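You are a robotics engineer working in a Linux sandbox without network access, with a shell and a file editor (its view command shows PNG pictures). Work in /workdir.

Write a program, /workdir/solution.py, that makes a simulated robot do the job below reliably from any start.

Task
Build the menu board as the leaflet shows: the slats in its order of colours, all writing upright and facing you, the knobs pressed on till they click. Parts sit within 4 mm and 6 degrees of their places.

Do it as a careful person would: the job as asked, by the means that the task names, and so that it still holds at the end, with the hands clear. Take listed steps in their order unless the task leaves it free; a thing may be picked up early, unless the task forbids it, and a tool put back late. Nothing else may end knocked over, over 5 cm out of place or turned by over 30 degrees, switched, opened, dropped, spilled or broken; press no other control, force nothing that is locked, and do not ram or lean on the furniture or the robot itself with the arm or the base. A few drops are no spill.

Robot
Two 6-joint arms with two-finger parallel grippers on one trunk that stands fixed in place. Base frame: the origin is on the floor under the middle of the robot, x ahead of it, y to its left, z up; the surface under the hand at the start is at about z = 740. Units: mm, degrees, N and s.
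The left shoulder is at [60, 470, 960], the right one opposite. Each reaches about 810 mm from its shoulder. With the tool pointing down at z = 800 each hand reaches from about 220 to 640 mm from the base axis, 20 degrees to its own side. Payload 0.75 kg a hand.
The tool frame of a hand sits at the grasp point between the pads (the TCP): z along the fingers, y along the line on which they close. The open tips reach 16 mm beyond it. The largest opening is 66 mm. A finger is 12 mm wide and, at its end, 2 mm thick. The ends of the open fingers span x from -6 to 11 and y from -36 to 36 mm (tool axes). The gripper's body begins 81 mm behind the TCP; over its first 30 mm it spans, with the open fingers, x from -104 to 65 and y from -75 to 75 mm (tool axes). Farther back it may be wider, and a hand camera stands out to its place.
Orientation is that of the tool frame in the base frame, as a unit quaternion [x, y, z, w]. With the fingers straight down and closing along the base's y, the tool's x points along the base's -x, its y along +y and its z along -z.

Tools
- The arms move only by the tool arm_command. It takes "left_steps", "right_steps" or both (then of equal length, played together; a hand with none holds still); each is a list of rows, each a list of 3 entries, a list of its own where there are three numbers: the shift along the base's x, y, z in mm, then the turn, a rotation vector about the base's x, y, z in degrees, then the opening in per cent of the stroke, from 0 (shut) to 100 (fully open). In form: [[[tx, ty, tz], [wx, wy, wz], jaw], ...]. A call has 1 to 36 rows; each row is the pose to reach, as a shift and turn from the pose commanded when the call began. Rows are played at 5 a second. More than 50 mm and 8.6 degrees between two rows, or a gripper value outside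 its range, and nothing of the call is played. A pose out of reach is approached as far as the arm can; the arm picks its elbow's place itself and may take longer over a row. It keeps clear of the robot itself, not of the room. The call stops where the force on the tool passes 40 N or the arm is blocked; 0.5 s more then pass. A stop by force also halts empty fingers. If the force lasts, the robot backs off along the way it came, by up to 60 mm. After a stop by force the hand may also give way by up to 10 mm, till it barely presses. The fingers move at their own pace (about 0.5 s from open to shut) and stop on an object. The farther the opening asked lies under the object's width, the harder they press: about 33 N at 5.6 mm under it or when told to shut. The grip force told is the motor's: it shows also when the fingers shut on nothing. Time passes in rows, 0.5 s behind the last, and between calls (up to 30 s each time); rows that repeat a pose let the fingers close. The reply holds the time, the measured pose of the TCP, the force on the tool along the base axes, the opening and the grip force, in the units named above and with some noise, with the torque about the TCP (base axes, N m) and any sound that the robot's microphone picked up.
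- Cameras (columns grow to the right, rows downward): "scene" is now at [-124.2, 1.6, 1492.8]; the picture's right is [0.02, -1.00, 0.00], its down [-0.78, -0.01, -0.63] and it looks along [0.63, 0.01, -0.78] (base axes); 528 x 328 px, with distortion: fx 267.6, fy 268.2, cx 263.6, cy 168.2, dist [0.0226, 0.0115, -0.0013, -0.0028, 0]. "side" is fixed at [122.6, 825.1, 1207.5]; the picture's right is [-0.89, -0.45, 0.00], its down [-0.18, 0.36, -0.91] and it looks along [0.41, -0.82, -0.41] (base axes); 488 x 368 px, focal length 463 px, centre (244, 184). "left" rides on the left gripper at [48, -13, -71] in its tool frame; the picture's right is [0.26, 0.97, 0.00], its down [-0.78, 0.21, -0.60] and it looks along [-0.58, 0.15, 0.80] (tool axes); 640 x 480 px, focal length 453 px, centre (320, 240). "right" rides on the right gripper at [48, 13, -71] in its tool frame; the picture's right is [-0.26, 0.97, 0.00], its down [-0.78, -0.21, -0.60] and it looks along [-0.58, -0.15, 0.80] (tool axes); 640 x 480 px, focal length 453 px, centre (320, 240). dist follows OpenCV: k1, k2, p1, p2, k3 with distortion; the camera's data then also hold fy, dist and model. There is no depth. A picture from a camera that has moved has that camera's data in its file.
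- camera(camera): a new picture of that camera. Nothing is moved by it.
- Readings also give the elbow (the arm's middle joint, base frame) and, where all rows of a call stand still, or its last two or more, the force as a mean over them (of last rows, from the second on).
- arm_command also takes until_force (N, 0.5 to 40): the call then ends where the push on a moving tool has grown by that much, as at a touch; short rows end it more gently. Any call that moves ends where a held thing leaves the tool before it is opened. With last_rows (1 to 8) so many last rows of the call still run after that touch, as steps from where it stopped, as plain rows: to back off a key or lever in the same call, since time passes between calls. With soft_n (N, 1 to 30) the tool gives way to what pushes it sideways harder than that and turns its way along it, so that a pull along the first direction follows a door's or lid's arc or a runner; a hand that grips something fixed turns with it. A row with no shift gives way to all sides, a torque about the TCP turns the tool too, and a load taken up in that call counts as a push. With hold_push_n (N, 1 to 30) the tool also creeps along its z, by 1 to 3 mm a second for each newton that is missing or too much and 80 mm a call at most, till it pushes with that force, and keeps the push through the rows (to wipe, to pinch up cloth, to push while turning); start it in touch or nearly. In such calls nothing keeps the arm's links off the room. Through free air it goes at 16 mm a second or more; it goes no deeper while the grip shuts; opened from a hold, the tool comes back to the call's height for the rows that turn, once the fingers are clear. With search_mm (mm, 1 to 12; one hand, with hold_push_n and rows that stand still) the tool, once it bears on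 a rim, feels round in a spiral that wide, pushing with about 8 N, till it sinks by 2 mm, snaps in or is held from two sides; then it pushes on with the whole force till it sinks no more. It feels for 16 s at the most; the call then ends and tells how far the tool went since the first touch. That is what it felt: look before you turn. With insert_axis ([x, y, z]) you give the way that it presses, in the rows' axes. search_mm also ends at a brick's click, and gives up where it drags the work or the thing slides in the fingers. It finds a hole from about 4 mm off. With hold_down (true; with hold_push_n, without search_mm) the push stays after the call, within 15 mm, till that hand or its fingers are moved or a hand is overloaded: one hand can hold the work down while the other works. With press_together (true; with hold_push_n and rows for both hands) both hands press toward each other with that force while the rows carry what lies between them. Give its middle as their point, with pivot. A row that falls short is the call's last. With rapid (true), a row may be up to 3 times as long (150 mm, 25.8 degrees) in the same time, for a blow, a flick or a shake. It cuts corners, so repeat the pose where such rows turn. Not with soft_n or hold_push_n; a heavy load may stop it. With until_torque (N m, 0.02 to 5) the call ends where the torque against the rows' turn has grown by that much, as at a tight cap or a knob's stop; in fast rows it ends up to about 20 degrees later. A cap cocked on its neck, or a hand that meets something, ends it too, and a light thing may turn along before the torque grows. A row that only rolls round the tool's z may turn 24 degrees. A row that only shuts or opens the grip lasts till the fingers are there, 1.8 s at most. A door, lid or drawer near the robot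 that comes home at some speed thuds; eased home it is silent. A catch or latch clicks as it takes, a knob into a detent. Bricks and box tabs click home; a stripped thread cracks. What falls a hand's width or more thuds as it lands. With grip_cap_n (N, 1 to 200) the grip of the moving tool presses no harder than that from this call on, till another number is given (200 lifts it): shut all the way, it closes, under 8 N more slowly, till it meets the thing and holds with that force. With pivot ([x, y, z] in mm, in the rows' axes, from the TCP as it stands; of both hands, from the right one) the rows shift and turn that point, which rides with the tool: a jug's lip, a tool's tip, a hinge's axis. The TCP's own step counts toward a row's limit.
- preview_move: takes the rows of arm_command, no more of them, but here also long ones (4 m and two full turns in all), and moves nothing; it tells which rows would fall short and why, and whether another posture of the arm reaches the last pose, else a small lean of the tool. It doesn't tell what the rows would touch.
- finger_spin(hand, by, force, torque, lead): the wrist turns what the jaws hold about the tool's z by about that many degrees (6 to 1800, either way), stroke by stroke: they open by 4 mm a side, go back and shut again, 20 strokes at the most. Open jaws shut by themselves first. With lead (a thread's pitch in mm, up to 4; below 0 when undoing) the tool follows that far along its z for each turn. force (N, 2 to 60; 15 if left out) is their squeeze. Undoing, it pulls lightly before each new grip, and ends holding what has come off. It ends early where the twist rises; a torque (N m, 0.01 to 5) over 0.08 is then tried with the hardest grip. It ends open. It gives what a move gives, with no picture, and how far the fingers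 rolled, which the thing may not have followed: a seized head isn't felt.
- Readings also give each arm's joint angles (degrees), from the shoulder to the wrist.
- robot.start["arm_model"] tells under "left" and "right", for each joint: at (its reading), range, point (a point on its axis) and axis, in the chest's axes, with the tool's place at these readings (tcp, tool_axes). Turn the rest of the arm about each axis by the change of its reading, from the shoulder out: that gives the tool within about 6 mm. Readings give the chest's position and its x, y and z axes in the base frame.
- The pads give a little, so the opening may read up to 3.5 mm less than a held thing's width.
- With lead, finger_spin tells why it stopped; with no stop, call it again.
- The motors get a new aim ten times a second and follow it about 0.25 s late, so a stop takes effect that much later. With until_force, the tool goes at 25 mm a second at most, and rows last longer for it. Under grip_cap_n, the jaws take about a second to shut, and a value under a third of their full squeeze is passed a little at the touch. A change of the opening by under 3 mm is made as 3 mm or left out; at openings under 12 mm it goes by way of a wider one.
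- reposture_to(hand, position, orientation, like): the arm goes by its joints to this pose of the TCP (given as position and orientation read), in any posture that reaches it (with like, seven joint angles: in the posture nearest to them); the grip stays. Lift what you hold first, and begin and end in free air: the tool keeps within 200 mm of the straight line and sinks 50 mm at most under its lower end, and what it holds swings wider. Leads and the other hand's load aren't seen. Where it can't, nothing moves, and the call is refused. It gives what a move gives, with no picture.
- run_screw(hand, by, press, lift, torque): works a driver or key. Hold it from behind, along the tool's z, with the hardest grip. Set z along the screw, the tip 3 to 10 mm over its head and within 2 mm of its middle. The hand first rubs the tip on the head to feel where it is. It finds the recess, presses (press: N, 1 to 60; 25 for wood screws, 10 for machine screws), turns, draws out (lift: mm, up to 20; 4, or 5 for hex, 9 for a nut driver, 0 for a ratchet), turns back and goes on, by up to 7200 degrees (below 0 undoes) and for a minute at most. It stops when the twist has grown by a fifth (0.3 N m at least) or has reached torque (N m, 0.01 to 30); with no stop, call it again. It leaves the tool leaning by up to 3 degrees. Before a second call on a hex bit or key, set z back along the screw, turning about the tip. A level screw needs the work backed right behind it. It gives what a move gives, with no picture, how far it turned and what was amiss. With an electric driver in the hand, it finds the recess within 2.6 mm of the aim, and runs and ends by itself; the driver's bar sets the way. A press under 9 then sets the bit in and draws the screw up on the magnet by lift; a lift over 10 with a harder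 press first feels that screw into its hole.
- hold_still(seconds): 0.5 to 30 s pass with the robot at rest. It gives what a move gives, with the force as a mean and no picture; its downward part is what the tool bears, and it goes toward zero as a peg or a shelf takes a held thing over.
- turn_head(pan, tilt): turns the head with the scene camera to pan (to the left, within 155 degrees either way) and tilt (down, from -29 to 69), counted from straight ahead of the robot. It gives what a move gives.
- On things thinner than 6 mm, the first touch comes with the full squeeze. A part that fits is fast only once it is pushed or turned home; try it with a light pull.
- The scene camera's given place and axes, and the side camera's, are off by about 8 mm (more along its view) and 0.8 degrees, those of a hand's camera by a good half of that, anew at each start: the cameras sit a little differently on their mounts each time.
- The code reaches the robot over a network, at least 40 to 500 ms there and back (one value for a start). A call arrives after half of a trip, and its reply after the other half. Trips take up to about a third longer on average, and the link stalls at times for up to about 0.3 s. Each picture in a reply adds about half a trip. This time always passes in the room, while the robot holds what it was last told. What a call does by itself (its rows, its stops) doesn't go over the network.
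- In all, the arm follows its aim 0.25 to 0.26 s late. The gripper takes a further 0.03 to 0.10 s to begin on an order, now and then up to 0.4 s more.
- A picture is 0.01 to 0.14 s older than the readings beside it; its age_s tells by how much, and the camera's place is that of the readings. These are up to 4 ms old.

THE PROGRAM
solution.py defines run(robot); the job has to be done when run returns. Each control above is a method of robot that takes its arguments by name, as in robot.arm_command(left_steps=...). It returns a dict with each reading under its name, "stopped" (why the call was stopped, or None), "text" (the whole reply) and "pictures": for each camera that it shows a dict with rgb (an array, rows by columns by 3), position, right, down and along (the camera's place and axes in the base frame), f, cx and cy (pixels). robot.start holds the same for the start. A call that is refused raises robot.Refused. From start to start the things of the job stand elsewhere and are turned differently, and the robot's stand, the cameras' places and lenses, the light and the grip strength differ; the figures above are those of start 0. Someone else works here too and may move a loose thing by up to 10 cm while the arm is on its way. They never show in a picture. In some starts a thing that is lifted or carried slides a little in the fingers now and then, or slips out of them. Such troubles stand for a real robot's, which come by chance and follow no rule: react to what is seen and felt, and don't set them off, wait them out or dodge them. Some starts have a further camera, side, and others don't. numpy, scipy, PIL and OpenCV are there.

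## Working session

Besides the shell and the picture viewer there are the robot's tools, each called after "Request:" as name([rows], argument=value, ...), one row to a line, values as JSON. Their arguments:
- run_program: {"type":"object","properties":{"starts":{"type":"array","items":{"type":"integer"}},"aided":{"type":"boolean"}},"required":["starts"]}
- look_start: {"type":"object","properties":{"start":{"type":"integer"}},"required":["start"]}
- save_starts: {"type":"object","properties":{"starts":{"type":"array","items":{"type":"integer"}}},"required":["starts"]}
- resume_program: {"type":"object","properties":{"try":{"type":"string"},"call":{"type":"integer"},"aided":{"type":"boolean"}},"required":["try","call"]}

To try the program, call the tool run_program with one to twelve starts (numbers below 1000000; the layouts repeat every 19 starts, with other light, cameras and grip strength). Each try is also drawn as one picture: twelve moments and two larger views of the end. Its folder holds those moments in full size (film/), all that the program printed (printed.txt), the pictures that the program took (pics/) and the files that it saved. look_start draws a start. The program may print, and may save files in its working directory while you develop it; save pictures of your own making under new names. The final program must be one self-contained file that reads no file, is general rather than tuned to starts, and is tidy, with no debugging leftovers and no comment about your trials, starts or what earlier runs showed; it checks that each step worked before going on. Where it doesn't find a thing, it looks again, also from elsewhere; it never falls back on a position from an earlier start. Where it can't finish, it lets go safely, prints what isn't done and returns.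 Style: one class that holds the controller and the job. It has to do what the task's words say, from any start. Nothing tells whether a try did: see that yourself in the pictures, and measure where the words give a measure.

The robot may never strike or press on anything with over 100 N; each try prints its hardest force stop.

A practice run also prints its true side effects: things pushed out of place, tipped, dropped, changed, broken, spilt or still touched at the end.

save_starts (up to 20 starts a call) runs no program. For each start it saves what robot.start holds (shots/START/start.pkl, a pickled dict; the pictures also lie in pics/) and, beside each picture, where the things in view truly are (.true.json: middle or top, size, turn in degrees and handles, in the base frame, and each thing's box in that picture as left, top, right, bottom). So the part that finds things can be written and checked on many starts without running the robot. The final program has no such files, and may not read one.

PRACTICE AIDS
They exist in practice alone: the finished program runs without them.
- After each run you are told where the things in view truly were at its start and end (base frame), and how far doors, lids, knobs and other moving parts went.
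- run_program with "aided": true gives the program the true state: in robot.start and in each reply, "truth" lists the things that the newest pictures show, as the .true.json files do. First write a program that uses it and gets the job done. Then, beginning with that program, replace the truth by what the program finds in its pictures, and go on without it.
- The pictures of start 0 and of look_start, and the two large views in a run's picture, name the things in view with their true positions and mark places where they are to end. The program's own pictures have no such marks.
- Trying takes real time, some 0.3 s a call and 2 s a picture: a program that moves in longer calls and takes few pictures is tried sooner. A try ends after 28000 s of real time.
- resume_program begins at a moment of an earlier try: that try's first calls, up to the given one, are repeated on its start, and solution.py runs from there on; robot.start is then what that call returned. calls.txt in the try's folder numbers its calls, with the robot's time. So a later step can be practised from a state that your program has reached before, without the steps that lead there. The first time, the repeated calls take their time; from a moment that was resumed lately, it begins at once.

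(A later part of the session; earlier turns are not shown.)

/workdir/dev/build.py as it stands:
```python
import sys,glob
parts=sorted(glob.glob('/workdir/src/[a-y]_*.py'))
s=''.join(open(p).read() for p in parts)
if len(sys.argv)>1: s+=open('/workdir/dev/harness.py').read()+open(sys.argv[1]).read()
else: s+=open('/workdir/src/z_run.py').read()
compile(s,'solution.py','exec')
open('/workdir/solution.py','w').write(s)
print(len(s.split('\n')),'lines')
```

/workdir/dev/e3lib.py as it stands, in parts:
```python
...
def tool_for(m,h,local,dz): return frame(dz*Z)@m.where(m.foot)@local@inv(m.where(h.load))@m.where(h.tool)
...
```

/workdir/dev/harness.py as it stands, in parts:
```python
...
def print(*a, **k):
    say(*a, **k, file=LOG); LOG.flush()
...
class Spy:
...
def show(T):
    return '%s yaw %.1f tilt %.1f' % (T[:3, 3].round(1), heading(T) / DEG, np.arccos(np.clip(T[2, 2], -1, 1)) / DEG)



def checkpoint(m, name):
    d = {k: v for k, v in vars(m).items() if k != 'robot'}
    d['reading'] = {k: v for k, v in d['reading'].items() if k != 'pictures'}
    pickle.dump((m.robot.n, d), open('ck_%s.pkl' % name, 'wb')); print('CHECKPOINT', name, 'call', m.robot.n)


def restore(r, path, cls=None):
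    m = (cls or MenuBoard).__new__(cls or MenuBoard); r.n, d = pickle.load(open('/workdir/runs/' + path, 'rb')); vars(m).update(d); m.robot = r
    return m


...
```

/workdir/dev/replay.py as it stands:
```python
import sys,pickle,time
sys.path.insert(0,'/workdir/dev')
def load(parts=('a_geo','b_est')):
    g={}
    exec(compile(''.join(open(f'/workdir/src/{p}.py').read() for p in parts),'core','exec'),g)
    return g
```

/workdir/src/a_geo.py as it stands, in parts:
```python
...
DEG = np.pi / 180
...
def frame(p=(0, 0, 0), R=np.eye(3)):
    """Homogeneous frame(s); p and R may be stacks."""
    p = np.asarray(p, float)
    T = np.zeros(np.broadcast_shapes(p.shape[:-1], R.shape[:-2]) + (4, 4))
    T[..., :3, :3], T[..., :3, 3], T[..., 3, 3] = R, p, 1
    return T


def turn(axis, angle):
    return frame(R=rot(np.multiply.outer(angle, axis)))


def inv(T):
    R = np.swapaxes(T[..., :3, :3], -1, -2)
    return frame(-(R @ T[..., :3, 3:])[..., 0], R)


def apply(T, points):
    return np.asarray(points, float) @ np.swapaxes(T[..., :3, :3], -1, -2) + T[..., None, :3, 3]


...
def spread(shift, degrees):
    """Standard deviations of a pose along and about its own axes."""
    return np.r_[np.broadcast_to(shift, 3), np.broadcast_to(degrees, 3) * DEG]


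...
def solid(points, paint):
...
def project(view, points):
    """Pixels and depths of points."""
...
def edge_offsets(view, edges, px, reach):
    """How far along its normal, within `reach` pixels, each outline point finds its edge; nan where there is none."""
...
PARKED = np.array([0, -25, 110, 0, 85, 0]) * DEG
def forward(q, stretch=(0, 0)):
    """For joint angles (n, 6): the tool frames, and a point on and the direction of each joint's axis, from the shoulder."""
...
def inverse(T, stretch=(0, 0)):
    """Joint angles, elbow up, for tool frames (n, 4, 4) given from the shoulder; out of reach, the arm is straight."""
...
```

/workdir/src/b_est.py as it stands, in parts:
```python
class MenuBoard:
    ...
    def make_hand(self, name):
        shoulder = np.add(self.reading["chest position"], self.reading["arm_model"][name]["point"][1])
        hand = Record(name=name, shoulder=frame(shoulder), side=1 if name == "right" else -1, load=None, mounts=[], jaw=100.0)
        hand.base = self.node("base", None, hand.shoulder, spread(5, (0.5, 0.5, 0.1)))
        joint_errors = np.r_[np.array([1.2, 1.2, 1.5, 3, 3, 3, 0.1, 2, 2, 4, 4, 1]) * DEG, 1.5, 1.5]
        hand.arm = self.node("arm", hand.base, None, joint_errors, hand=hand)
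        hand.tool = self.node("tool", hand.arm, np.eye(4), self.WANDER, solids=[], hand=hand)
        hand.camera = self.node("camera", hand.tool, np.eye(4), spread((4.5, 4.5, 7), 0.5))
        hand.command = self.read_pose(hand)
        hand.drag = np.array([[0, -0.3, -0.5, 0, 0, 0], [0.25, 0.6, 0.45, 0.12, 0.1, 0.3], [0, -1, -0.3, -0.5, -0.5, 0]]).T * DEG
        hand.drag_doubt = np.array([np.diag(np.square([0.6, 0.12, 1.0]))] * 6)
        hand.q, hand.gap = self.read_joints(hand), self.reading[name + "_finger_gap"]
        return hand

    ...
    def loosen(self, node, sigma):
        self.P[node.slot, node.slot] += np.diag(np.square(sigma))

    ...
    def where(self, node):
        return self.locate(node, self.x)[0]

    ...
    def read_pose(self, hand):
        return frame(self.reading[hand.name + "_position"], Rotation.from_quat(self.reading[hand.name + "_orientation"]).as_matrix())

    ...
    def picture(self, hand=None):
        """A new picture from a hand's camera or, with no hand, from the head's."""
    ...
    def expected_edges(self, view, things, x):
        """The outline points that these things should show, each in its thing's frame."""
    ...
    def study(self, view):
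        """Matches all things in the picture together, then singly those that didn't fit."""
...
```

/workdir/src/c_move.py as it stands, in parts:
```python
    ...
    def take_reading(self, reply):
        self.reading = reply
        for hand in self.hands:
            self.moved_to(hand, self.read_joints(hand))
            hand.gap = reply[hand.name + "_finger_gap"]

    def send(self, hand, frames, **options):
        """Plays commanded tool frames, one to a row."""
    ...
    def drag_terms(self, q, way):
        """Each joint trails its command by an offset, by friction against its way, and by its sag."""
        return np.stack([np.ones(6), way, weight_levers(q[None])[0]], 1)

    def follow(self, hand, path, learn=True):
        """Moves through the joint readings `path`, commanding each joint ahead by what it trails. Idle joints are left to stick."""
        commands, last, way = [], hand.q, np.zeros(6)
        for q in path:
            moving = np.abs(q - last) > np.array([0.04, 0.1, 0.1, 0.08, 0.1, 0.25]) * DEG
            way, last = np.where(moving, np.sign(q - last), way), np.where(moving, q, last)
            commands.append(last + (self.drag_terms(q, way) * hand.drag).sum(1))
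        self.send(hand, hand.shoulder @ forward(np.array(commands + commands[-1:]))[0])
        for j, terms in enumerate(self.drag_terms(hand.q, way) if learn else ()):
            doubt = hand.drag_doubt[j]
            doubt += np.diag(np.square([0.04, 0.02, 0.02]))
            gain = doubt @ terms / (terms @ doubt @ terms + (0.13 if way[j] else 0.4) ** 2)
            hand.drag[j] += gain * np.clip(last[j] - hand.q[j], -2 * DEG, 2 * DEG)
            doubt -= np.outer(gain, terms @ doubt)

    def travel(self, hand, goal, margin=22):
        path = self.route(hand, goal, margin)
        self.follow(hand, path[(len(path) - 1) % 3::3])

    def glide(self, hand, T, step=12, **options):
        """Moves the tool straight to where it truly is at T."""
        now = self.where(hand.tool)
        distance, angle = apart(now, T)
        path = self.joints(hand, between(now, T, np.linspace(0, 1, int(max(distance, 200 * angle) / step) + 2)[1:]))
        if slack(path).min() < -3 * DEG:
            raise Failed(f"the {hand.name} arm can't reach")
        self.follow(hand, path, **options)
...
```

Request:
resume_program(try="009_start14", call=51)

```text
start 14: the program ran to its end; ended at 432 s after 211 calls; force stops 0; side effects: menu post1 is still touched; picture: runs/015_start14/film.png
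truly, at the start (base frame, mm): menu board foot middle [442.0, -4.0, 755.0], turned -95.0 degrees; grooved post middle [274.0, -356.0, 839.0], turned -88.0 degrees; grooved post middle [354.0, -352.0, 839.0], turned -88.0 degrees; grooved post middle [434.0, -349.0, 839.0], turned -88.0 degrees; dish slat middle [377.0, 276.0, 761.0], turned -73.0 degrees; dish slat middle [263.0, 241.0, 761.0], turned -73.0 degrees; dish slat middle [435.0, 293.0, 761.0], turned -73.0 degrees; dish slat middle [320.0, 258.0, 761.0], turned -73.0 degrees; price slat middle [380.0, -242.0, 761.0], turned -82.0 degrees; price slat middle [499.0, -226.0, 761.0], turned -82.0 degrees; price slat middle [321.0, -250.0, 761.0], turned -82.0 degrees; price slat middle [440.0, -234.0, 761.0], turned -82.0 degrees; top rail middle [238.0, -58.0, 753.0], turned 80.0 degrees; post knob middle [379.0, -456.0, 753.0], turned -68.0 degrees; post knob middle [345.0, -103.0, 753.0], turned -130.0 degrees; post knob middle [289.0, -486.0, 753.0], turned -34.0 degrees
truly, at the end (base frame, mm): menu board foot middle [442.0, -4.0, 755.0], turned -95.0 degrees; grooved post middle [272.0, -356.0, 839.0], turned -87.0 degrees; grooved post middle [438.0, -49.0, 879.0], turned -96.0 degrees; grooved post middle [432.0, -349.0, 839.0], turned -87.0 degrees; dish slat middle [377.0, 276.0, 761.0], turned -73.0 degrees; dish slat middle [263.0, 241.0, 761.0], turned -73.0 degrees; dish slat middle [435.0, 293.0, 761.0], turned -73.0 degrees; dish slat middle [320.0, 258.0, 761.0], turned -73.0 degrees; price slat middle [380.0, -242.0, 761.0], turned -82.0 degrees; price slat middle [499.0, -226.0, 761.0], turned -82.0 degrees; price slat middle [321.0, -250.0, 761.0], turned -82.0 degrees; price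 slat middle [440.0, -234.0, 761.0], turned -82.0 degrees; top rail middle [238.0, -58.0, 753.0], turned 80.0 degrees; post knob middle [379.0, -456.0, 753.0], turned -68.0 degrees; post knob middle [345.0, -103.0, 753.0], turned -130.0 degrees; post knob middle [289.0, -486.0, 753.0], turned -34.0 degrees
```

```bash
cd /workdir; d=$(ls -d runs/* | tail -1); cut -c1-200 $d/log.txt; cp $d/v*viewer.jpg dev/a.jpg
```

```text
  look 53 left viewer [('post', 98, 158)]
170 [ 0.72  0.26  1.18 -0.12  0.17 -0.67] 1.0712421963956467
0 [0. 0.] [1.6 1.9 2.1 0.9 0.7 0.9 0.7 1.7] | [1.38 1.05 2.48] [-0.07  1.81  0.43] dF 10.3  [-0.46  0.19  0.05] [-0.94  0.71]
1 [-0.  0.] [2.4 0.3] | [-0.34  0.02  5.44] [-1.61  1.2   0.25] dF 10.0  [-0.5  -0.19  0.08] [-1.05  0.63]
2 [-0. -0.] [0.5 0.3] | [0.27 0.2  6.97] [-1.17  1.61  0.37] dF 10.4  [-0.59 -0.61  0.01] [-1.02  0.57]
3 [ 0. -0.] [0.9 0.6 1.3 0.9 1.3 1.5 0.2] | [-0.02  0.17  2.31] [ 0.31 -0.39 -4.34] dF 2.2 IN [-0.62 -1.1  -0.04] [-1.13  0.5 ]
4 [ 0. -0.] [0.6 0.9 0.8 2.  0.2] | [0.18 0.11 2.26] [-2.12  0.5   0.55] dF 5.2  [-0.58 -1.09  0.05] [-1.36  0.52]
5 [0. 0.] [1.2 1.6 0.4] | [-0.42  0.03  4.32] [-1.49  0.92  0.54] dF 7.1  [-0.57 -1.15  0.13] [-1.38  0.43]
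6 [-0.  0.] [1.1 1.  1.5 0.8 0.9 2.  1.  1.7] | [-1.26 -1.2   2.41] [-2.91  0.12  0.35] dF 8.9  [-0.52 -1.19  0.13] [-1.17  0.44]
7 [-0. -0.] [0.4] | [-0.15  0.38  6.87] [-2.35  1.78  0.35] dF 5.1  [-0.58 -1.58  0.06] [-1.23  0.43]
8 [-0.73 -0.19] [0.4] | [-0.4   0.07  4.38] [-1.01  0.73 -0.81] dF 5.2  [-0.55 -2.02  0.04] [-1.36  0.42]
9 [-0.59 -0.48] [1.2 0.8 0.7 1.3 1.  0.5 0.5 0.4] | [-1.03 -0.47  3.14] [ 0.12 -0.25 -4.53] dF 0.6 IN [-0.58 -2.11  0.08] [-1.43  0.37]
10 [ 0.5  -0.44] [0.9 2.3 1.8 0.8 1.1 2.6 0.8 0.7] | [-0.05 -0.91  3.7 ] [-2.3   1.03  0.79] dF 8.5  [-0.52 -2.21  0.11] [-1.51  0.39]
11 [-0.03  0.96] [1.1 1.1 0.5 0.5 1.7 2.  1.1 0.8] | [0.13 1.77 4.11] [-2.26  3.21  0.68] dF 8.4  [-0.56 -2.56  0.07] [-1.48  0.3 ]
12 [0.92 0.45] [0.9 0.5 0. ] | [0.91 0.43 4.39] [ 1.2  -0.56 -5.77] dF 0.6 IN [-0.7  -3.42  0.05] [-1.46  0.35]
13 [ 0.08 -0.45] [2.6 1.1 1.  0.8 0.8 0.8 1.9 3.1] | [-2.74  0.72  4.36] [-4.82  1.7   0.44] dF 7.0  [-0.67 -3.35  0.17] [-1.42  0.35]
14 [-0.68  0.94] [0.7 0.7 1.7 1.2 0.9 1.7 1.7 1.9] | [-2.15  2.08  4.29] [-6.04  4.23  0.76] dF 11.1  [-0.84 -4.41  0.28] [-1.46  0.3 ]
15 [ 0.03 -0.77] [1.7 1.  1.9 1.4 1.5 2.1 1.  0.3] | [ 0.28 -0.87  3.3 ] [-0.47  0.23 -0.88] dF 6.3  [-1.03 -5.75  0.54] [-1.05  0.3 ]
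16 [0.25 0.55] [0.9 1.1 0.9 1.  2.  0.2] | [0.4  0.47 4.79] [-0.13  0.09 -5.14] dF 3.4 IN [-0.81 -6.    0.51] [-0.5   0.28]
17 [0.23 0.83] [1.  1.4 0.6 0.6 0.7 0.7 0.6 0.6] | [0.41 0.28 3.54] [-0.4  -0.36 -4.58] dF 3.9 IN [-0.77 -6.01  0.79] [-0.42  0.28]
18 [-0.92  0.06] [1.1 0.2] | [-1.07  0.1   4.41] [-4.76  1.16  0.88] dF 11.1  [-0.63 -5.96  0.94] [-0.37  0.33]
19 [-0.08 -0.88] [1.3 2.5 0.6 0.6 0.4] | [ 0.29 -0.78  3.67] [-0.33  0.35 -3.26] dF 3.3 IN [-0.62 -7.04  0.49] [-0.35  0.3 ]
```

View /workdir/dev/a.jpg

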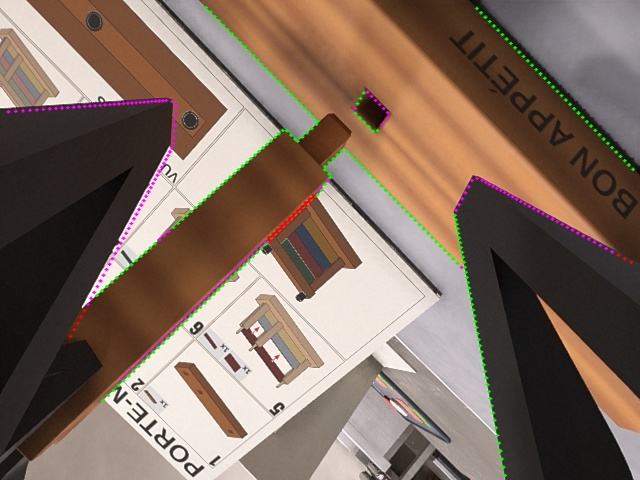

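```bash
cd /workdir; cat > dev/e6.py <<'EOF'
exec(open('/workdir/dev/e3lib.py').read())
def run(robot):
    r=Spy(robot);m=restore(r,'009_start14/ck_over.pkl');h=m.right;t=h.load
    m.travel(m.left,PARKED)
    m.send(h,[frame(90*Z)@h.command])
    c=inverse(inv(h.shoulder)@h.command[None])[0]
    def go(d,rows=1):
        nonlocal c
        Q=c+np.outer(np.linspace(0,1,rows+1)[1:],d)*DEG;c=Q[-1];m.send(h,h.shoulder@forward(Q)[0])
        return (c-np.delete(r.last['right_joint angles'],2)*DEG)/DEG
    E=np.eye(6)
    for name,d,js,rows in(('waist',.1*E[0],[0],1),('elbow',.2*E[2],[2],1),('wrist',.2*E[4],[4],1),('shoulder',-.15*E[1],[1],1),('all',-.1*E[0]+.2*E[2]-.2*E[4],[0,2,4],1),('tiny',1e-4*E[2],[0,2,4],1),('elbow big',-1*E[2],[2],1),('elbow big slow',1*E[2],[2],6)):
        go(d*(12 if 'big' not in name else 2));L=np.array([go(d,rows) for i in range(20 if 'big' not in name else 10)])
        for j in js: print(name,j,L[:,j])
EOF
python3 dev/build.py dev/e6.py
```

```text
877 lines
```

Request:
resume_program(try="009_start14", call=51)

```text
start 14: the program ran to its end; ended at 326 s after 150 calls; force stops 0; side effects: menu post1 is still touched; picture: runs/016_start14/film.png
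truly, at the start (base frame, mm): menu board foot middle [442.0, -4.0, 755.0], turned -95.0 degrees; grooved post middle [274.0, -356.0, 839.0], turned -88.0 degrees; grooved post middle [354.0, -352.0, 839.0], turned -88.0 degrees; grooved post middle [434.0, -349.0, 839.0], turned -88.0 degrees; dish slat middle [377.0, 276.0, 761.0], turned -73.0 degrees; dish slat middle [263.0, 241.0, 761.0], turned -73.0 degrees; dish slat middle [435.0, 293.0, 761.0], turned -73.0 degrees; dish slat middle [320.0, 258.0, 761.0], turned -73.0 degrees; price slat middle [380.0, -242.0, 761.0], turned -82.0 degrees; price slat middle [499.0, -226.0, 761.0], turned -82.0 degrees; price slat middle [321.0, -250.0, 761.0], turned -82.0 degrees; price slat middle [440.0, -234.0, 761.0], turned -82.0 degrees; top rail middle [238.0, -58.0, 753.0], turned 80.0 degrees; post knob middle [379.0, -456.0, 753.0], turned -68.0 degrees; post knob middle [345.0, -103.0, 753.0], turned -130.0 degrees; post knob middle [289.0, -486.0, 753.0], turned -34.0 degrees
truly, at the end (base frame, mm): menu board foot middle [442.0, -4.0, 755.0], turned -95.0 degrees; grooved post middle [272.0, -356.0, 839.0], turned -87.0 degrees; grooved post middle [411.0, -81.0, 944.0], turned -93.0 degrees; grooved post middle [432.0, -349.0, 839.0], turned -87.0 degrees; dish slat middle [377.0, 276.0, 761.0], turned -73.0 degrees; dish slat middle [263.0, 241.0, 761.0], turned -73.0 degrees; dish slat middle [435.0, 293.0, 761.0], turned -73.0 degrees; dish slat middle [320.0, 258.0, 761.0], turned -73.0 degrees; price slat middle [380.0, -242.0, 761.0], turned -82.0 degrees; price slat middle [499.0, -226.0, 761.0], turned -82.0 degrees; price slat middle [321.0, -250.0, 761.0], turned -82.0 degrees; price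 slat middle [440.0, -234.0, 761.0], turned -82.0 degrees; top rail middle [238.0, -58.0, 753.0], turned 80.0 degrees; post knob middle [379.0, -456.0, 753.0], turned -68.0 degrees; post knob middle [345.0, -103.0, 753.0], turned -130.0 degrees; post knob middle [289.0, -486.0, 753.0], turned -34.0 degrees
```

```bash
cd /workdir; d=$(ls -d runs/* | tail -1); cut -c1-250 $d/log.txt
```

```text
waist 0 [0.29 0.39 0.49 0.49 0.49 0.29 0.29 0.29 0.39 0.29 0.39 0.29 0.29 0.39 0.49 0.49 0.49 0.49 0.29 0.39]
elbow 2 [-0.78 -0.98 -0.68 -0.68 -0.58 -0.78 -0.88 -0.68 -0.88 -0.68 -0.58 -0.78 -0.68 -0.48 -0.68 -0.78 -0.58 -0.68 -0.78 -0.68]
wrist 4 [0.15 0.15 0.55 0.55 0.45 0.65 0.45 0.65 0.55 0.45 0.65 0.45 0.65 0.55 0.45 0.65 0.45 0.75 0.55 0.95]
shoulder 1 [-2.38 -1.93 -2.08 -2.23 -2.38 -2.53 -2.18 -2.13 -2.28 -2.43 -2.48 -1.93 -1.98 -2.13 -1.98 -2.13 -2.28 -2.23 -2.28 -2.33]
all 0 [-0.21 -0.31 -0.41 -0.31 -0.41 -0.21 -0.21 -0.31 -0.31 -0.41 -0.31 -0.31 -0.31 -0.31 -0.41 -0.31 -0.41 -0.31 -0.41 -0.31]
all 2 [ 0.32  0.52  0.42  0.62  0.32 -0.08  0.12  0.12  0.32  0.52  0.72  0.12  0.32  0.42  0.52  0.42  0.32  0.22  0.32  0.32]
all 4 [-0.25 -0.45 -0.45 -0.65 -0.45 -0.05 -0.15 -0.15 -0.45 -0.55 -0.75 -0.25 -0.45 -0.45 -0.45 -0.35 -0.25 -0.25 -0.25 -0.25]
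tiny 0 [-0.31 -0.31 -0.31 -0.21 -0.21 -0.21 -0.21 -0.21 -0.21 -0.21 -0.21 -0.21 -0.21 -0.21 -0.21 -0.21 -0.11 -0.11 -0.11 -0.11]
tiny 2 [0.22 0.22 0.22 0.22 0.22 0.12 0.12 0.12 0.12 0.12 0.12 0.12 0.02 0.02 0.02 0.02 0.02 0.02 0.02 0.02]
tiny 4 [-0.25 -0.25 -0.25 -0.25 -0.25 -0.25 -0.25 -0.25 -0.25 -0.25 -0.25 -0.25 -0.25 -0.25 -0.25 -0.25 -0.25 -0.25 -0.25 -0.25]
elbow big 2 [-0.78 -0.78 -1.18 -0.48 -0.68 -0.48 -0.98 -0.88 -0.38 -0.98]
elbow big slow 2 [-0.48 -0.48  0.32 -0.38 -0.08 -0.38 -0.38 -0.08 -0.18  0.12]
```

```bash
cd /workdir; cat > dev/e6.py <<'EOF'
exec(open('/workdir/dev/e3lib.py').read())
def run(robot):
    r=Spy(robot);m=restore(r,'009_start14/ck_over.pkl');h=m.right;t=h.load
    m.travel(m.left,PARKED)
    m.send(h,[frame(90*Z)@h.command])
    c=inverse(inv(h.shoulder)@h.command[None])[0]
    def go(d,like):
        nonlocal c
        c=c+d*DEG;T=h.shoulder@forward(c[None])[0][0];t0=r.last['t']
        m.take_reading(r.reposture_to(hand=h.name,position=T[:3,3].tolist(),orientation=Rotation.from_matrix(T[:3,:3]).as_quat().tolist(),**({'like':np.insert(c/DEG,2,0).tolist()} if like else {})))
        return np.r_[(c-np.delete(r.last['right_joint angles'],2)*DEG)/DEG,r.last['t']-t0]
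    E=np.eye(6)
    for like in(1,0):
      for name,d,js in(('waist',.1*E[0],[0]),('elbow',.2*E[2],[2,6]),('wrist',.2*E[4],[4]),('shoulder',-.15*E[1],[1]),('all',-.1*E[0]+.2*E[2]-.2*E[4],[0,2,4]),('elbow big',-1*E[2],[2])):
        go(d*(12 if 'big' not in name else 2),like);L=np.array([go(d,like) for i in range(14 if 'big' not in name else 8)])
        for j in js: print(name,j,L[:,j])
EOF
python3 dev/build.py dev/e6.py
```

```text
879 lines
```

Request:
resume_program(try="009_start14", call=51)

```text
start 14: the program ran to its end; ended at 338 s after 170 calls; force stops 0; side effects: menu post1 is still touched; picture: runs/017_start14/film.png
truly, at the start (base frame, mm): menu board foot middle [442.0, -4.0, 755.0], turned -95.0 degrees; grooved post middle [274.0, -356.0, 839.0], turned -88.0 degrees; grooved post middle [354.0, -352.0, 839.0], turned -88.0 degrees; grooved post middle [434.0, -349.0, 839.0], turned -88.0 degrees; dish slat middle [377.0, 276.0, 761.0], turned -73.0 degrees; dish slat middle [263.0, 241.0, 761.0], turned -73.0 degrees; dish slat middle [435.0, 293.0, 761.0], turned -73.0 degrees; dish slat middle [320.0, 258.0, 761.0], turned -73.0 degrees; price slat middle [380.0, -242.0, 761.0], turned -82.0 degrees; price slat middle [499.0, -226.0, 761.0], turned -82.0 degrees; price slat middle [321.0, -250.0, 761.0], turned -82.0 degrees; price slat middle [440.0, -234.0, 761.0], turned -82.0 degrees; top rail middle [238.0, -58.0, 753.0], turned 80.0 degrees; post knob middle [379.0, -456.0, 753.0], turned -68.0 degrees; post knob middle [345.0, -103.0, 753.0], turned -130.0 degrees; post knob middle [289.0, -486.0, 753.0], turned -34.0 degrees
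truly, at the end (base frame, mm): menu board foot middle [442.0, -4.0, 755.0], turned -95.0 degrees; grooved post middle [272.0, -356.0, 839.0], turned -87.0 degrees; grooved post middle [434.0, -56.0, 1029.0], turned -93.0 degrees; grooved post middle [432.0, -349.0, 839.0], turned -87.0 degrees; dish slat middle [377.0, 276.0, 761.0], turned -73.0 degrees; dish slat middle [263.0, 241.0, 761.0], turned -73.0 degrees; dish slat middle [435.0, 293.0, 761.0], turned -73.0 degrees; dish slat middle [320.0, 258.0, 761.0], turned -73.0 degrees; price slat middle [380.0, -242.0, 761.0], turned -82.0 degrees; price slat middle [499.0, -226.0, 761.0], turned -82.0 degrees; price slat middle [321.0, -250.0, 761.0], turned -82.0 degrees; price slat middle [440.0, -234.0, 761.0], turned -82.0 degrees; top rail middle [238.0, -58.0, 753.0], turned 80.0 degrees; post knob middle [379.0, -456.0, 753.0], turned -68.0 degrees; post knob middle [345.0, -103.0, 753.0], turned -130.0 degrees; post knob middle [289.0, -486.0, 753.0], turned -34.0 degrees
```

```bash
cd /workdir; d=$(ls -d runs/* | tail -1); cut -c1-250 $d/log.txt | grep -v '^   \[' ; grep '^   \[' $d/log.txt | cut -c1-200 | head -3
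```

```text
waist 0 [0.19 0.29 0.29 0.29 0.29 0.29 0.19 0.29 0.39 0.29 0.29 0.29 0.29 0.29]
elbow 2 [-0.48 -0.38 -0.38 -0.98 -0.58 -0.68 -0.78 -0.48 -0.28 -0.28 -0.48 -0.28 -0.58 -0.38]
elbow 6 [1.1 1.2 1.1 1.1 1.2 1.1 1.1 1.2 1.1 1.1 1.2 1.1 1.2 1.1]
wrist 4 [ 0.05  0.25  0.35  0.25  0.15 -0.05  0.15  0.05  0.35  0.15  0.55 -0.05  0.25 -0.15]
shoulder 1 [-2.38 -2.53 -2.18 -2.33 -2.38 -2.53 -2.28 -2.03 -2.18 -2.33 -2.48 -2.53 -2.28 -2.43]
all 0 [-0.31 -0.31 -0.21 -0.21 -0.21 -0.21 -0.31 -0.41 -0.31 -0.41 -0.21 -0.31 -0.31 -0.41]
all 2 [ 0.42  0.52  0.32  0.52  0.62  0.02 -0.28 -0.48 -0.48 -0.28 -0.28 -0.18  0.02  0.02]
all 4 [-0.45 -0.45 -0.35 -0.55 -0.65 -0.15  0.25  0.25  0.25  0.05  0.15  0.05 -0.05 -0.25]
elbow big 2 [-0.58 -0.38 -0.68 -0.78 -0.68 -0.38 -0.18 -0.48]
waist 0 [0.39 0.39 0.39 0.19 0.29 0.29 0.39 0.29 0.39 0.39 0.39 0.39 0.39 0.39]
elbow 2 [-0.68 -0.18 -0.58 -0.28 -0.58 -0.68 -0.48 -0.38 -1.08 -0.98 -0.68 -0.48 -0.28 -0.58]
elbow 6 [1.2 1.1 1.1 1.2 1.1 1.2 1.1 1.1 1.2 1.1 1.1 1.2 1.1 1.1]
wrist 4 [ 0.45 -0.55 -0.25  0.15 -0.35  0.05  0.25 -0.25 -0.05  0.25 -0.15 -0.05  0.25 -0.15]
shoulder 1 [-2.38 -2.13 -2.18 -2.33 -2.48 -2.63 -2.38 -2.23 -2.28 -2.23 -2.38 -2.53 -2.58 -1.93]
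all 0 [-0.31 -0.31 -0.41 -0.41 -0.41 -0.41 -0.41 -0.31 -0.41 -0.31 -0.41 -0.41 -0.31 -0.41]
all 2 [-0.08 -0.28 -0.08  0.02 -0.28 -0.08  0.02  0.12  0.12  0.02  0.12  0.12 -0.08  0.12]
all 4 [ 0.05  0.05 -0.15 -0.25 -0.05 -0.25 -0.25 -0.35 -0.25 -0.05 -0.25 -0.15 -0.05 -0.25]
elbow big 2 [-0.68 -0.48 -0.48 -1.08 -0.98 -0.58 -0.98 -0.78]
```

```bash
cd /workdir; python3 - <<'EOF'
s=open('src/c_move.py').read()
a=s.index("    def follow(self");b=s.index("    def travel(self")
s=s[:a]+'''    def follow(self, hand, path, learn=True):
        """Moves through the joint readings `path`, commanding each joint ahead by what it trails."""
        commands, last, driven = [], hand.q, np.zeros(6, bool)
        for q in path:
            moving = np.abs(q - last) > 0.07 * DEG
            hand.way, last, driven = np.where(moving, np.sign(q - last), hand.way), np.where(moving, q, last), driven | moving
            commands.append(last + (self.drag_terms(q, hand.way) * hand.drag).sum(1))
        self.send(hand, hand.shoulder @ forward(np.array(commands + commands[-1:]))[0])
        for j, terms in enumerate(self.drag_terms(hand.q, hand.way) if learn else ()):
            doubt = hand.drag_doubt[j]
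            doubt += np.diag(np.square([0.05, 0.02, 0.02]))
            gain = doubt @ terms / (terms @ doubt @ terms + (0.15 if driven[j] else 0.4) ** 2)
            hand.drag[j] += gain * np.clip(last[j] - hand.q[j], -2 * DEG, 2 * DEG)
            doubt -= np.outer(gain, terms @ doubt)

    def inch(self, hand, point, shift, yaw=0.0):
        """Shifts a point that rides on the tool a little, by the elbow and the wrist alone, which move the finest."""
        _, points, axes = (value[0] for value in forward(hand.q[None] + self.x[hand.arm.slot][:6]))
        motion = np.c_[np.cross(axes, point - apply(self.where(hand.base), points)), axes[:, 2]]
        change = np.r_[0, 0, np.linalg.solve(motion[2:].T, np.r_[shift, yaw])]
        way = np.where(np.abs(change) > 0.04 * DEG, np.sign(change), hand.way) * (0, 0, 1, 1, 1, 1)
        q = inverse(inv(hand.shoulder) @ hand.command[None]) + change + (way - hand.way) * hand.drag[:, 1] * (1, 1, 0.7, 0.7, 0.7, 0.7)
        hand.way = way
        self.send(hand, hand.shoulder @ forward(q)[0])

'''+s[b:]
open('src/c_move.py','w').write(s)
s=open('src/b_est.py').read()
s=s.replace("hand.command = self.read_pose(hand)\n        hand.drag","hand.command, hand.way = self.read_pose(hand), np.zeros(6)\n        hand.drag")
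open('src/b_est.py','w').write(s)
EOF
cat > dev/e5.py <<'EOF'
exec(open('/workdir/dev/e3lib.py').read())
def run(robot):
    r=Spy(robot);m=restore(r,'009_start14/ck_over.pkl');h=m.right;t=h.load
    L=frame((45,0,88))
    if (inv(m.where(m.foot))@m.where(t))[0,0]<0: L=L@turn(Z,np.pi)
    m.travel(m.left,PARKED)
    rng=np.random.default_rng(1)
    np.set_printoptions(precision=1)
    for i in range(10):
        l=frame((*rng.uniform(-2,2,2),0))@L
        for dz in(80,65,55): m.glide(h,tool_for(m,h,l,dz))
        rad=m.where(h.tool)[:3,3]-h.shoulder[:3,3];rad[2]=0;rad/=np.linalg.norm(rad);B=np.array([rad,np.cross(Z,rad),Z])
        def tip(): return (m.where(t)@frame(-93*Z))[:3,3]
        goal=(m.where(m.foot)@l@frame(-93*Z))[:3,3];E=[]
        for k in range(11):
            e=B@(goal-tip());E.append(e.copy());e[2]=-2;e[:2]*=(.6,1*(abs(e[1])>.3))
            m.inch(h,tip(),e@B)
        print(np.array(E).T,show(m.where(t)))
    print(h.drag/DEG)
EOF
python3 dev/build.py dev/e5.py
```

```text
892 lines
```

Request:
resume_program(try="009_start14", call=51)

```text
start 14: the program ran to its end; ended at 319 s after 141 calls; force stops 0; side effects: menu post1 is still touched; picture: runs/018_start14/film.png
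truly, at the start (base frame, mm): menu board foot middle [442.0, -4.0, 755.0], turned -95.0 degrees; grooved post middle [274.0, -356.0, 839.0], turned -88.0 degrees; grooved post middle [354.0, -352.0, 839.0], turned -88.0 degrees; grooved post middle [434.0, -349.0, 839.0], turned -88.0 degrees; dish slat middle [377.0, 276.0, 761.0], turned -73.0 degrees; dish slat middle [263.0, 241.0, 761.0], turned -73.0 degrees; dish slat middle [435.0, 293.0, 761.0], turned -73.0 degrees; dish slat middle [320.0, 258.0, 761.0], turned -73.0 degrees; price slat middle [380.0, -242.0, 761.0], turned -82.0 degrees; price slat middle [499.0, -226.0, 761.0], turned -82.0 degrees; price slat middle [321.0, -250.0, 761.0], turned -82.0 degrees; price slat middle [440.0, -234.0, 761.0], turned -82.0 degrees; top rail middle [238.0, -58.0, 753.0], turned 80.0 degrees; post knob middle [379.0, -456.0, 753.0], turned -68.0 degrees; post knob middle [345.0, -103.0, 753.0], turned -130.0 degrees; post knob middle [289.0, -486.0, 753.0], turned -34.0 degrees
truly, at the end (base frame, mm): menu board foot middle [442.0, -4.0, 755.0], turned -95.0 degrees; grooved post middle [272.0, -356.0, 839.0], turned -87.0 degrees; grooved post middle [437.0, -48.0, 877.0], turned -95.0 degrees; grooved post middle [432.0, -349.0, 839.0], turned -87.0 degrees; dish slat middle [377.0, 276.0, 761.0], turned -73.0 degrees; dish slat middle [263.0, 241.0, 761.0], turned -73.0 degrees; dish slat middle [435.0, 293.0, 761.0], turned -73.0 degrees; dish slat middle [320.0, 258.0, 761.0], turned -73.0 degrees; price slat middle [380.0, -242.0, 761.0], turned -82.0 degrees; price slat middle [499.0, -226.0, 761.0], turned -82.0 degrees; price slat middle [321.0, -250.0, 761.0], turned -82.0 degrees; price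 slat middle [440.0, -234.0, 761.0], turned -82.0 degrees; top rail middle [238.0, -58.0, 753.0], turned 80.0 degrees; post knob middle [379.0, -456.0, 753.0], turned -68.0 degrees; post knob middle [345.0, -103.0, 753.0], turned -130.0 degrees; post knob middle [289.0, -486.0, 753.0], turned -34.0 degrees
```

```bash
cd /workdir; d=$(ls -d runs/* | tail -1); cut -c1-200 $d/log.txt
```

```text
[[  0.   -0.4  -0.   -0.8   0.    0.6  -0.1   0.4  -0.4   0.4  -0.2]
 [  2.1   0.1   0.3   0.2   0.2   0.2   0.2   0.1   0.2   0.3  -0.1]
 [-54.1 -52.7 -51.  -50.9 -47.8 -44.8 -44.3 -42.4 -41.  -39.1 -38.1]] [440.6 -48.5 880.3] yaw -95.0 tilt 0.5
[[ -0.3  -0.2   0.4  -0.3   0.3   0.1   0.1   0.3  -0.2   0.2   0.2]
 [ -0.7  -0.1  -0.    0.    0.1   0.3   0.6  -1.2  -0.   -0.    0. ]
 [-56.6 -54.6 -51.7 -51.6 -48.2 -46.6 -45.2 -40.6 -39.8 -38.4 -36.5]] [440.3 -46.7 879.5] yaw -94.8 tilt 0.6
[[ -0.4   1.   -0.7   0.5   0.4   0.   -0.1  -0.5  -0.8   0.3   0.3]
 [ -1.6   1.7  -0.8  -1.1   1.1   0.4   0.   -0.4  -0.3  -0.4   0.1]
 [-53.5 -51.5 -51.2 -47.1 -44.1 -44.3 -44.5 -42.8 -39.6 -35.8 -34.9]] [438.  -47.7 877.4] yaw -95.1 tilt 0.5
[[ -0.3   0.2  -0.7  -0.5   0.2   0.3  -0.8   0.3  -0.    0.8  -0.1]
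 [ -0.2  -0.1  -0.2   0.4  -1.4  -0.3   0.7  -0.1   0.    0.    0.2]
 [-57.8 -53.6 -52.7 -49.7 -49.  -48.5 -48.  -43.5 -42.1 -39.  -38.1]] [437.3 -51.  877.7] yaw -95.2 tilt 0.4
[[ -0.2  -1.5  -0.3   0.8  -0.3   1.7   0.3   0.2  -0.9  -0.7  -0.4]
 [ -0.4  -0.7   0.    0.2   0.6  -1.    1.   -0.    0.1  -0.1  -0.2]
 [-56.9 -54.7 -53.3 -50.2 -50.2 -44.6 -43.  -43.1 -42.8 -41.2 -38.9]] [436.7 -48.4 881.5] yaw -95.1 tilt 0.6
[[ -0.8  -1.    1.    0.9   0.5  -0.3   0.   -0.3  -0.2  -0.1  -0.6]
 [ -0.7  -0.6  -0.7  -0.6  -0.5  -0.4  -0.1   0.7   0.7   0.7  -0.6]
 [-57.9 -54.  -49.  -48.7 -47.9 -47.2 -46.1 -42.  -40.6 -38.6 -37.9]] [438.4 -49.4 880. ] yaw -94.8 tilt 0.6
[[  0.3   1.5  -0.5  -1.5  -0.4   0.7  -0.    0.1   0.7   0.5  -0.2]
 [ -0.5   0.5  -0.7   0.5   0.5   0.5  -0.8   0.6  -0.7  -0.9   0.1]
 [-53.  -52.6 -53.1 -52.3 -50.1 -46.4 -45.3 -43.  -39.6 -38.8 -38.6]] [440.1 -49.  878.6] yaw -95.0 tilt 0.5
[[  0.3  -0.   -0.2   0.7  -0.6  -0.6   0.2   1.1   0.5  -1.2  -0.7]
 [  0.3   0.5   0.8  -0.6  -0.6  -0.3  -0.2  -0.3  -0.2  -0.1  -0. ]
 [-53.2 -52.  -50.7 -49.6 -48.1 -45.8 -43.8 -40.7 -40.5 -39.5 -37.1]] [438.  -48.4 877.6] yaw -95.1 tilt 0.5
[[  0.   -1.2  -0.9  -0.3   0.6   0.6  -0.5   0.5  -0.   -0.5  -0.6]
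 [  0.   -1.7  -0.7   1.   -0.4  -0.7   0.7   0.6   0.7  -0.4   0.4]
 [-57.9 -57.3 -55.3 -52.8 -48.8 -47.8 -47.3 -44.5 -43.2 -42.2 -39.9]] [437.7 -46.9 880.2] yaw -95.0 tilt 0.5
[[ -1.3  -0.6   1.2   0.1  -1.    0.7  -0.1   0.2   0.9   0.5  -1.3]
 [  0.2  -1.7  -0.3  -0.2   0.4   0.2  -0.6   0.    0.1   0.2   0.9]
 [-56.9 -54.3 -53.1 -53.2 -52.7 -48.2 -46.3 -43.9 -41.1 -41.  -39.7]] [436.9 -47.9 877.3] yaw -95.1 tilt 0.5
[[ 0.   0.3  0. ]
 [-0.   0.6 -2.4]
 [-0.4  0.5 -0.5]
 [ 0.2  0.2 -2.3]
 [-0.   0.2 -1.2]
 [-0.   0.4  0.2]]
```

```bash
cd /workdir; ls runs/015_start14/pics | head -4; cat runs/015_start14/pics/$(ls runs/015_start14/pics | head -1); cat > dev/t15.py <<'EOF'
import pickle,numpy as np,sys,glob,json,cv2
src=''.join(open(p).read() for p in sorted(glob.glob('/workdir/src/[a-y]_*.py')))+open('/workdir/dev/harness.py').read()
__name__='offline';exec(src)
class Fake:
    n=0
    def camera(self,camera):
        d=json.load(open(self.file+'.json'));d['rgb']=cv2.imread(self.file+'.png')[:,:,::-1];return {'pictures':{camera:d}}
def shot(m,h,file):
    m.robot.file=file;d=json.load(open(file+'.json'))
    told=frame(d["position"], Rotation.from_matrix(np.column_stack([d["right"], d["down"], d["along"]])).as_matrix())
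    T=told@inv(h.camera.pose);m.reading[h.name+'_position']=T[:3,3];m.reading[h.name+'_orientation']=Rotation.from_matrix(T[:3,:3]).as_quat()
    return m.picture(h)
def residuals(m,v,t):
    e=m.expected_edges(v,[t],m.x);px=project(v,e.points)[0];o=edge_offsets(v,e,px,np.full(len(px),4.))
    key=np.round(np.arctan2(e.normal[:,1],e.normal[:,0])/DEG/30).astype(int)*1000+e.solid
    for k in np.unique(key):
        s=key==k
        if s.sum()>2 and np.isfinite(o[s]).any(): print('  ',t.kind,'solid',e.solid[s][0],'n',s.sum(),'local',e.local[s].mean(0).round(),'depth %.0f'%e.depth[s].mean(),'off med %.2f sd %.2f'%(np.nanmedian(o[s]),np.nanstd(o[s])))
EOF
cat > dev/t16.py <<'EOF'
exec(open('/workdir/dev/t15.py').read())
m=restore(Fake(),'009_start14/ck_over.pkl');t=m.right.load
m.loosen(t,spread(.5,.5));m.loosen(m.foot,spread((1,1,0),(0,0,.2)))
f=sorted(glob.glob('runs/015_start14/pics/*_left.png'))[0][:-4]
v=shot(m,m.left,f);m.study(v);residuals(m,v,t);residuals(m,v,m.foot)
e=m.expected_edges(v,[t,m.foot],m.x);px=project(v,e.points)[0]
im=cv2.resize(np.uint8(v.rgb[60:300,190:430,::-1]),None,fx=4,fy=4,interpolation=cv2.INTER_CUBIC)
for p in px: cv2.circle(im,tuple(((p-(190,60)+.5)*4-.5).round().astype(int)),2,(0,255,0),-1)
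cv2.imwrite('dev/a.png',im)
EOF
python3 dev/t16.py
```

```text
074_left.json
074_left.png
077_left.json
077_left.png
{"position": [422.3, 97.3, 849.8], "right": [0.6287, 0.3851, -0.6756], "down": [0.7401, -0.0299, 0.6717], "along": [0.2385, -0.9223, -0.3038], "f": 453.2, "cx": 320.0, "cy": 240.0, "age_s": 0.102}   post solid 19 n 5 local [ 11. -12. -34.] depth 156 off med -0.25 sd 0.19
   post solid 20 n 46 local [-12.  12. -24.] depth 139 off med -0.01 sd 0.11
   foot solid 0 n 43 local [ 93. -45.  13.] depth 196 off med 0.16 sd 0.18
   foot solid 2 n 3 local [45. -9. 15.] depth 162 off med 1.36 sd 0.11
   foot solid 2 n 8 local [38.  0. 15.] depth 159 off med -0.20 sd 0.06
   foot solid 3 n 3 local [117.  -5.  15.] depth 230 off med -0.18 sd 0.03
   foot solid 2 n 3 local [45. 10. 15.] depth 168 off med 0.63 sd 0.07
   foot solid 0 n 50 local [49. 45. 13.] depth 183 off med 0.27 sd 0.21
   foot solid 2 n 9 local [52. -0. 15.] depth 171 off med -2.13 sd 0.51
   foot solid 3 n 3 local [131.  -5.  15.] depth 242 off med -1.06 sd 0.22
```

View /workdir/dev/a.png

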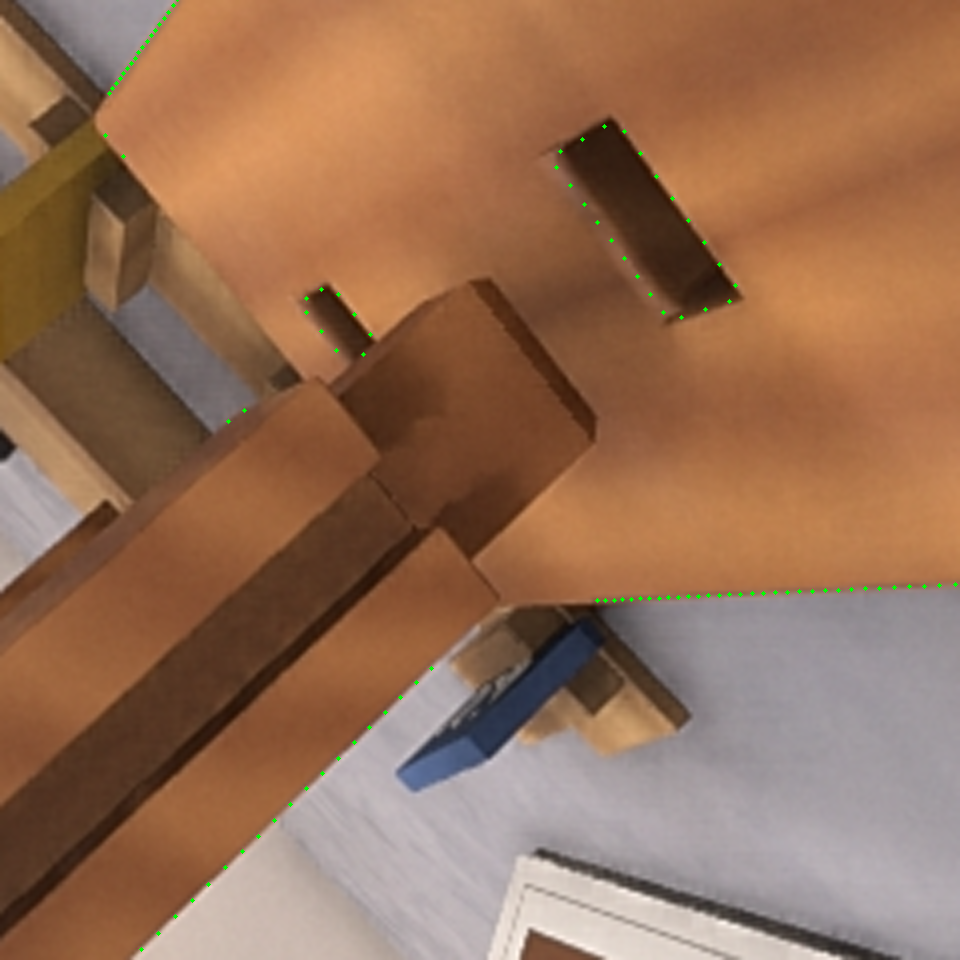

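```bash
cd /workdir; ls runs/015_start14/pics/*png | head -8; sed -i 's/_left.png.))\[0\]/_left.png'"'"'))[2]/' dev/t16.py; python3 dev/t16.py
```

```text
runs/015_start14/pics/074_left.png
runs/015_start14/pics/077_left.png
runs/015_start14/pics/079_right.png
runs/015_start14/pics/080_left.png
runs/015_start14/pics/094_right.png
runs/015_start14/pics/095_left.png
runs/015_start14/pics/102_right.png
runs/015_start14/pics/103_left.png
   post solid 19 n 48 local [ 12. -12. -26.] depth 152 off med 0.20 sd 0.36
   post solid 23 n 5 local [  6.  -9. -79.] depth 167 off med 0.46 sd 0.05
   post solid 19 n 54 local [-12.  -4. -17.] depth 158 off med 1.15 sd 0.53
   post solid 20 n 17 local [-12.  12.  29.] depth 163 off med -0.36 sd 0.62
   post solid 23 n 5 local [ -6.   9. -87.] depth 187 off med -0.16 sd 0.03
   foot solid 2 n 4 local [52. -0. 15.] depth 185 off med 0.39 sd 1.77
   foot solid 0 n 38 local [  5. -44. -15.] depth 150 off med -0.12 sd 0.22
   foot solid 2 n 6 local [45. -9. 15.] depth 175 off med 2.02 sd 0.11
   foot solid 2 n 3 local [38. -0. 15.] depth 185 off med -3.57 sd 0.80
   foot solid 0 n 55 local [53. 44. 15.] depth 227 off med 0.00 sd 0.12
   foot solid 2 n 5 local [45.  9. 15.] depth 194 off med -0.48 sd 0.68
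```

View /workdir/dev/a.png

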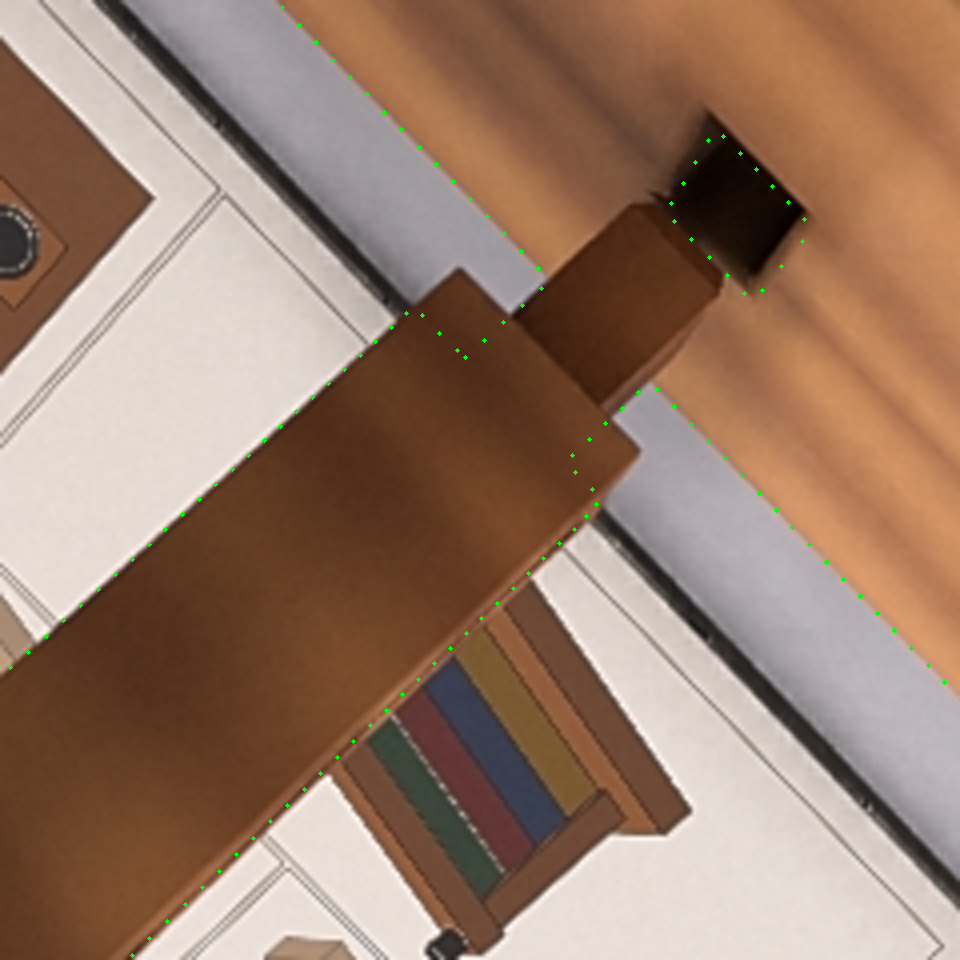

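```bash
cd /workdir; cat > dev/t17.py <<'EOF'
import pickle,numpy as np,sys,glob
sys.path.insert(0,'dev')
from replay import load
g=load();globals().update(g)
np.set_printoptions(precision=3,suppress=True,linewidth=200)
log=sum((pickle.load(open(f'runs/{d}_start14/log.pkl','rb')) for d in('012','013')),[])
S=frame((60.3,-469.8,960));A=[];B=[]
for i,dz,C,q,way,goal,rd in log:
    c=inverse(inv(S)@C[None])[0];T,p,a=(v[0] for v in forward(q[None]))
    tau=np.cross(a,T[:3,3]-p)@rd['right_ft_force']/1000+a@rd['right_wrist_torque']
    A.append((c-q)/DEG);B.append(tau)
A=np.array(A);B=np.array(B)
for j in range(6):
    k=np.polyfit(A[:,j],B[:,j],1);print(j,k,np.corrcoef(A[:,j],B[:,j])[0,1],A[:,j].std(),B[:,j].std(), np.percentile(B[:,j],[5,25,50,75,95]))
print(np.linalg.lstsq(np.c_[A,np.ones(len(A))],B,rcond=None)[0].T)
EOF
python3 dev/t17.py
```

```text
0 [-0.52   0.017] -0.4423458754980991 0.29948236868444744 0.3520694506918139 [-0.607 -0.254  0.008  0.189  0.5  ]
1 [-0.575 -0.777] -0.5547277748511229 0.6928037411393808 0.7177437683941207 [-0.95  -0.669 -0.337  0.116  1.435]
2 [-0.871 -0.37 ] -0.415717224766605 0.4215760501242887 0.8834789665580268 [-1.657 -0.66  -0.291  0.266  1.289]
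3 [-0.024 -0.003] -0.02779554302866581 0.14569326240921796 0.1260004709451777 [-0.193 -0.089 -0.001  0.081  0.175]
4 [ 0.07  -0.116] 0.028794531593168134 0.2796947139923713 0.6779196682914554 [-1.382 -0.29  -0.096  0.121  0.917]
5 [-0.119  0.005] -0.8004707992779282 0.3479018057926401 0.051583722691355326 [-0.077 -0.04   0.029  0.05   0.076]
[[-0.575  0.066 -0.056 -0.391 -0.14  -0.071  0.091]
 [-0.084 -0.367 -1.574  0.335 -1.639  0.264 -1.147]
 [-0.139  0.698 -2.301  0.347 -3.245  0.51  -0.466]
 [-0.19   0.001  0.044 -0.235  0.052 -0.106  0.042]
 [-0.099  0.868 -1.375  0.169 -2.238  0.353  0.177]
 [-0.03   0.002  0.004 -0.032  0.017 -0.119  0.016]]
```

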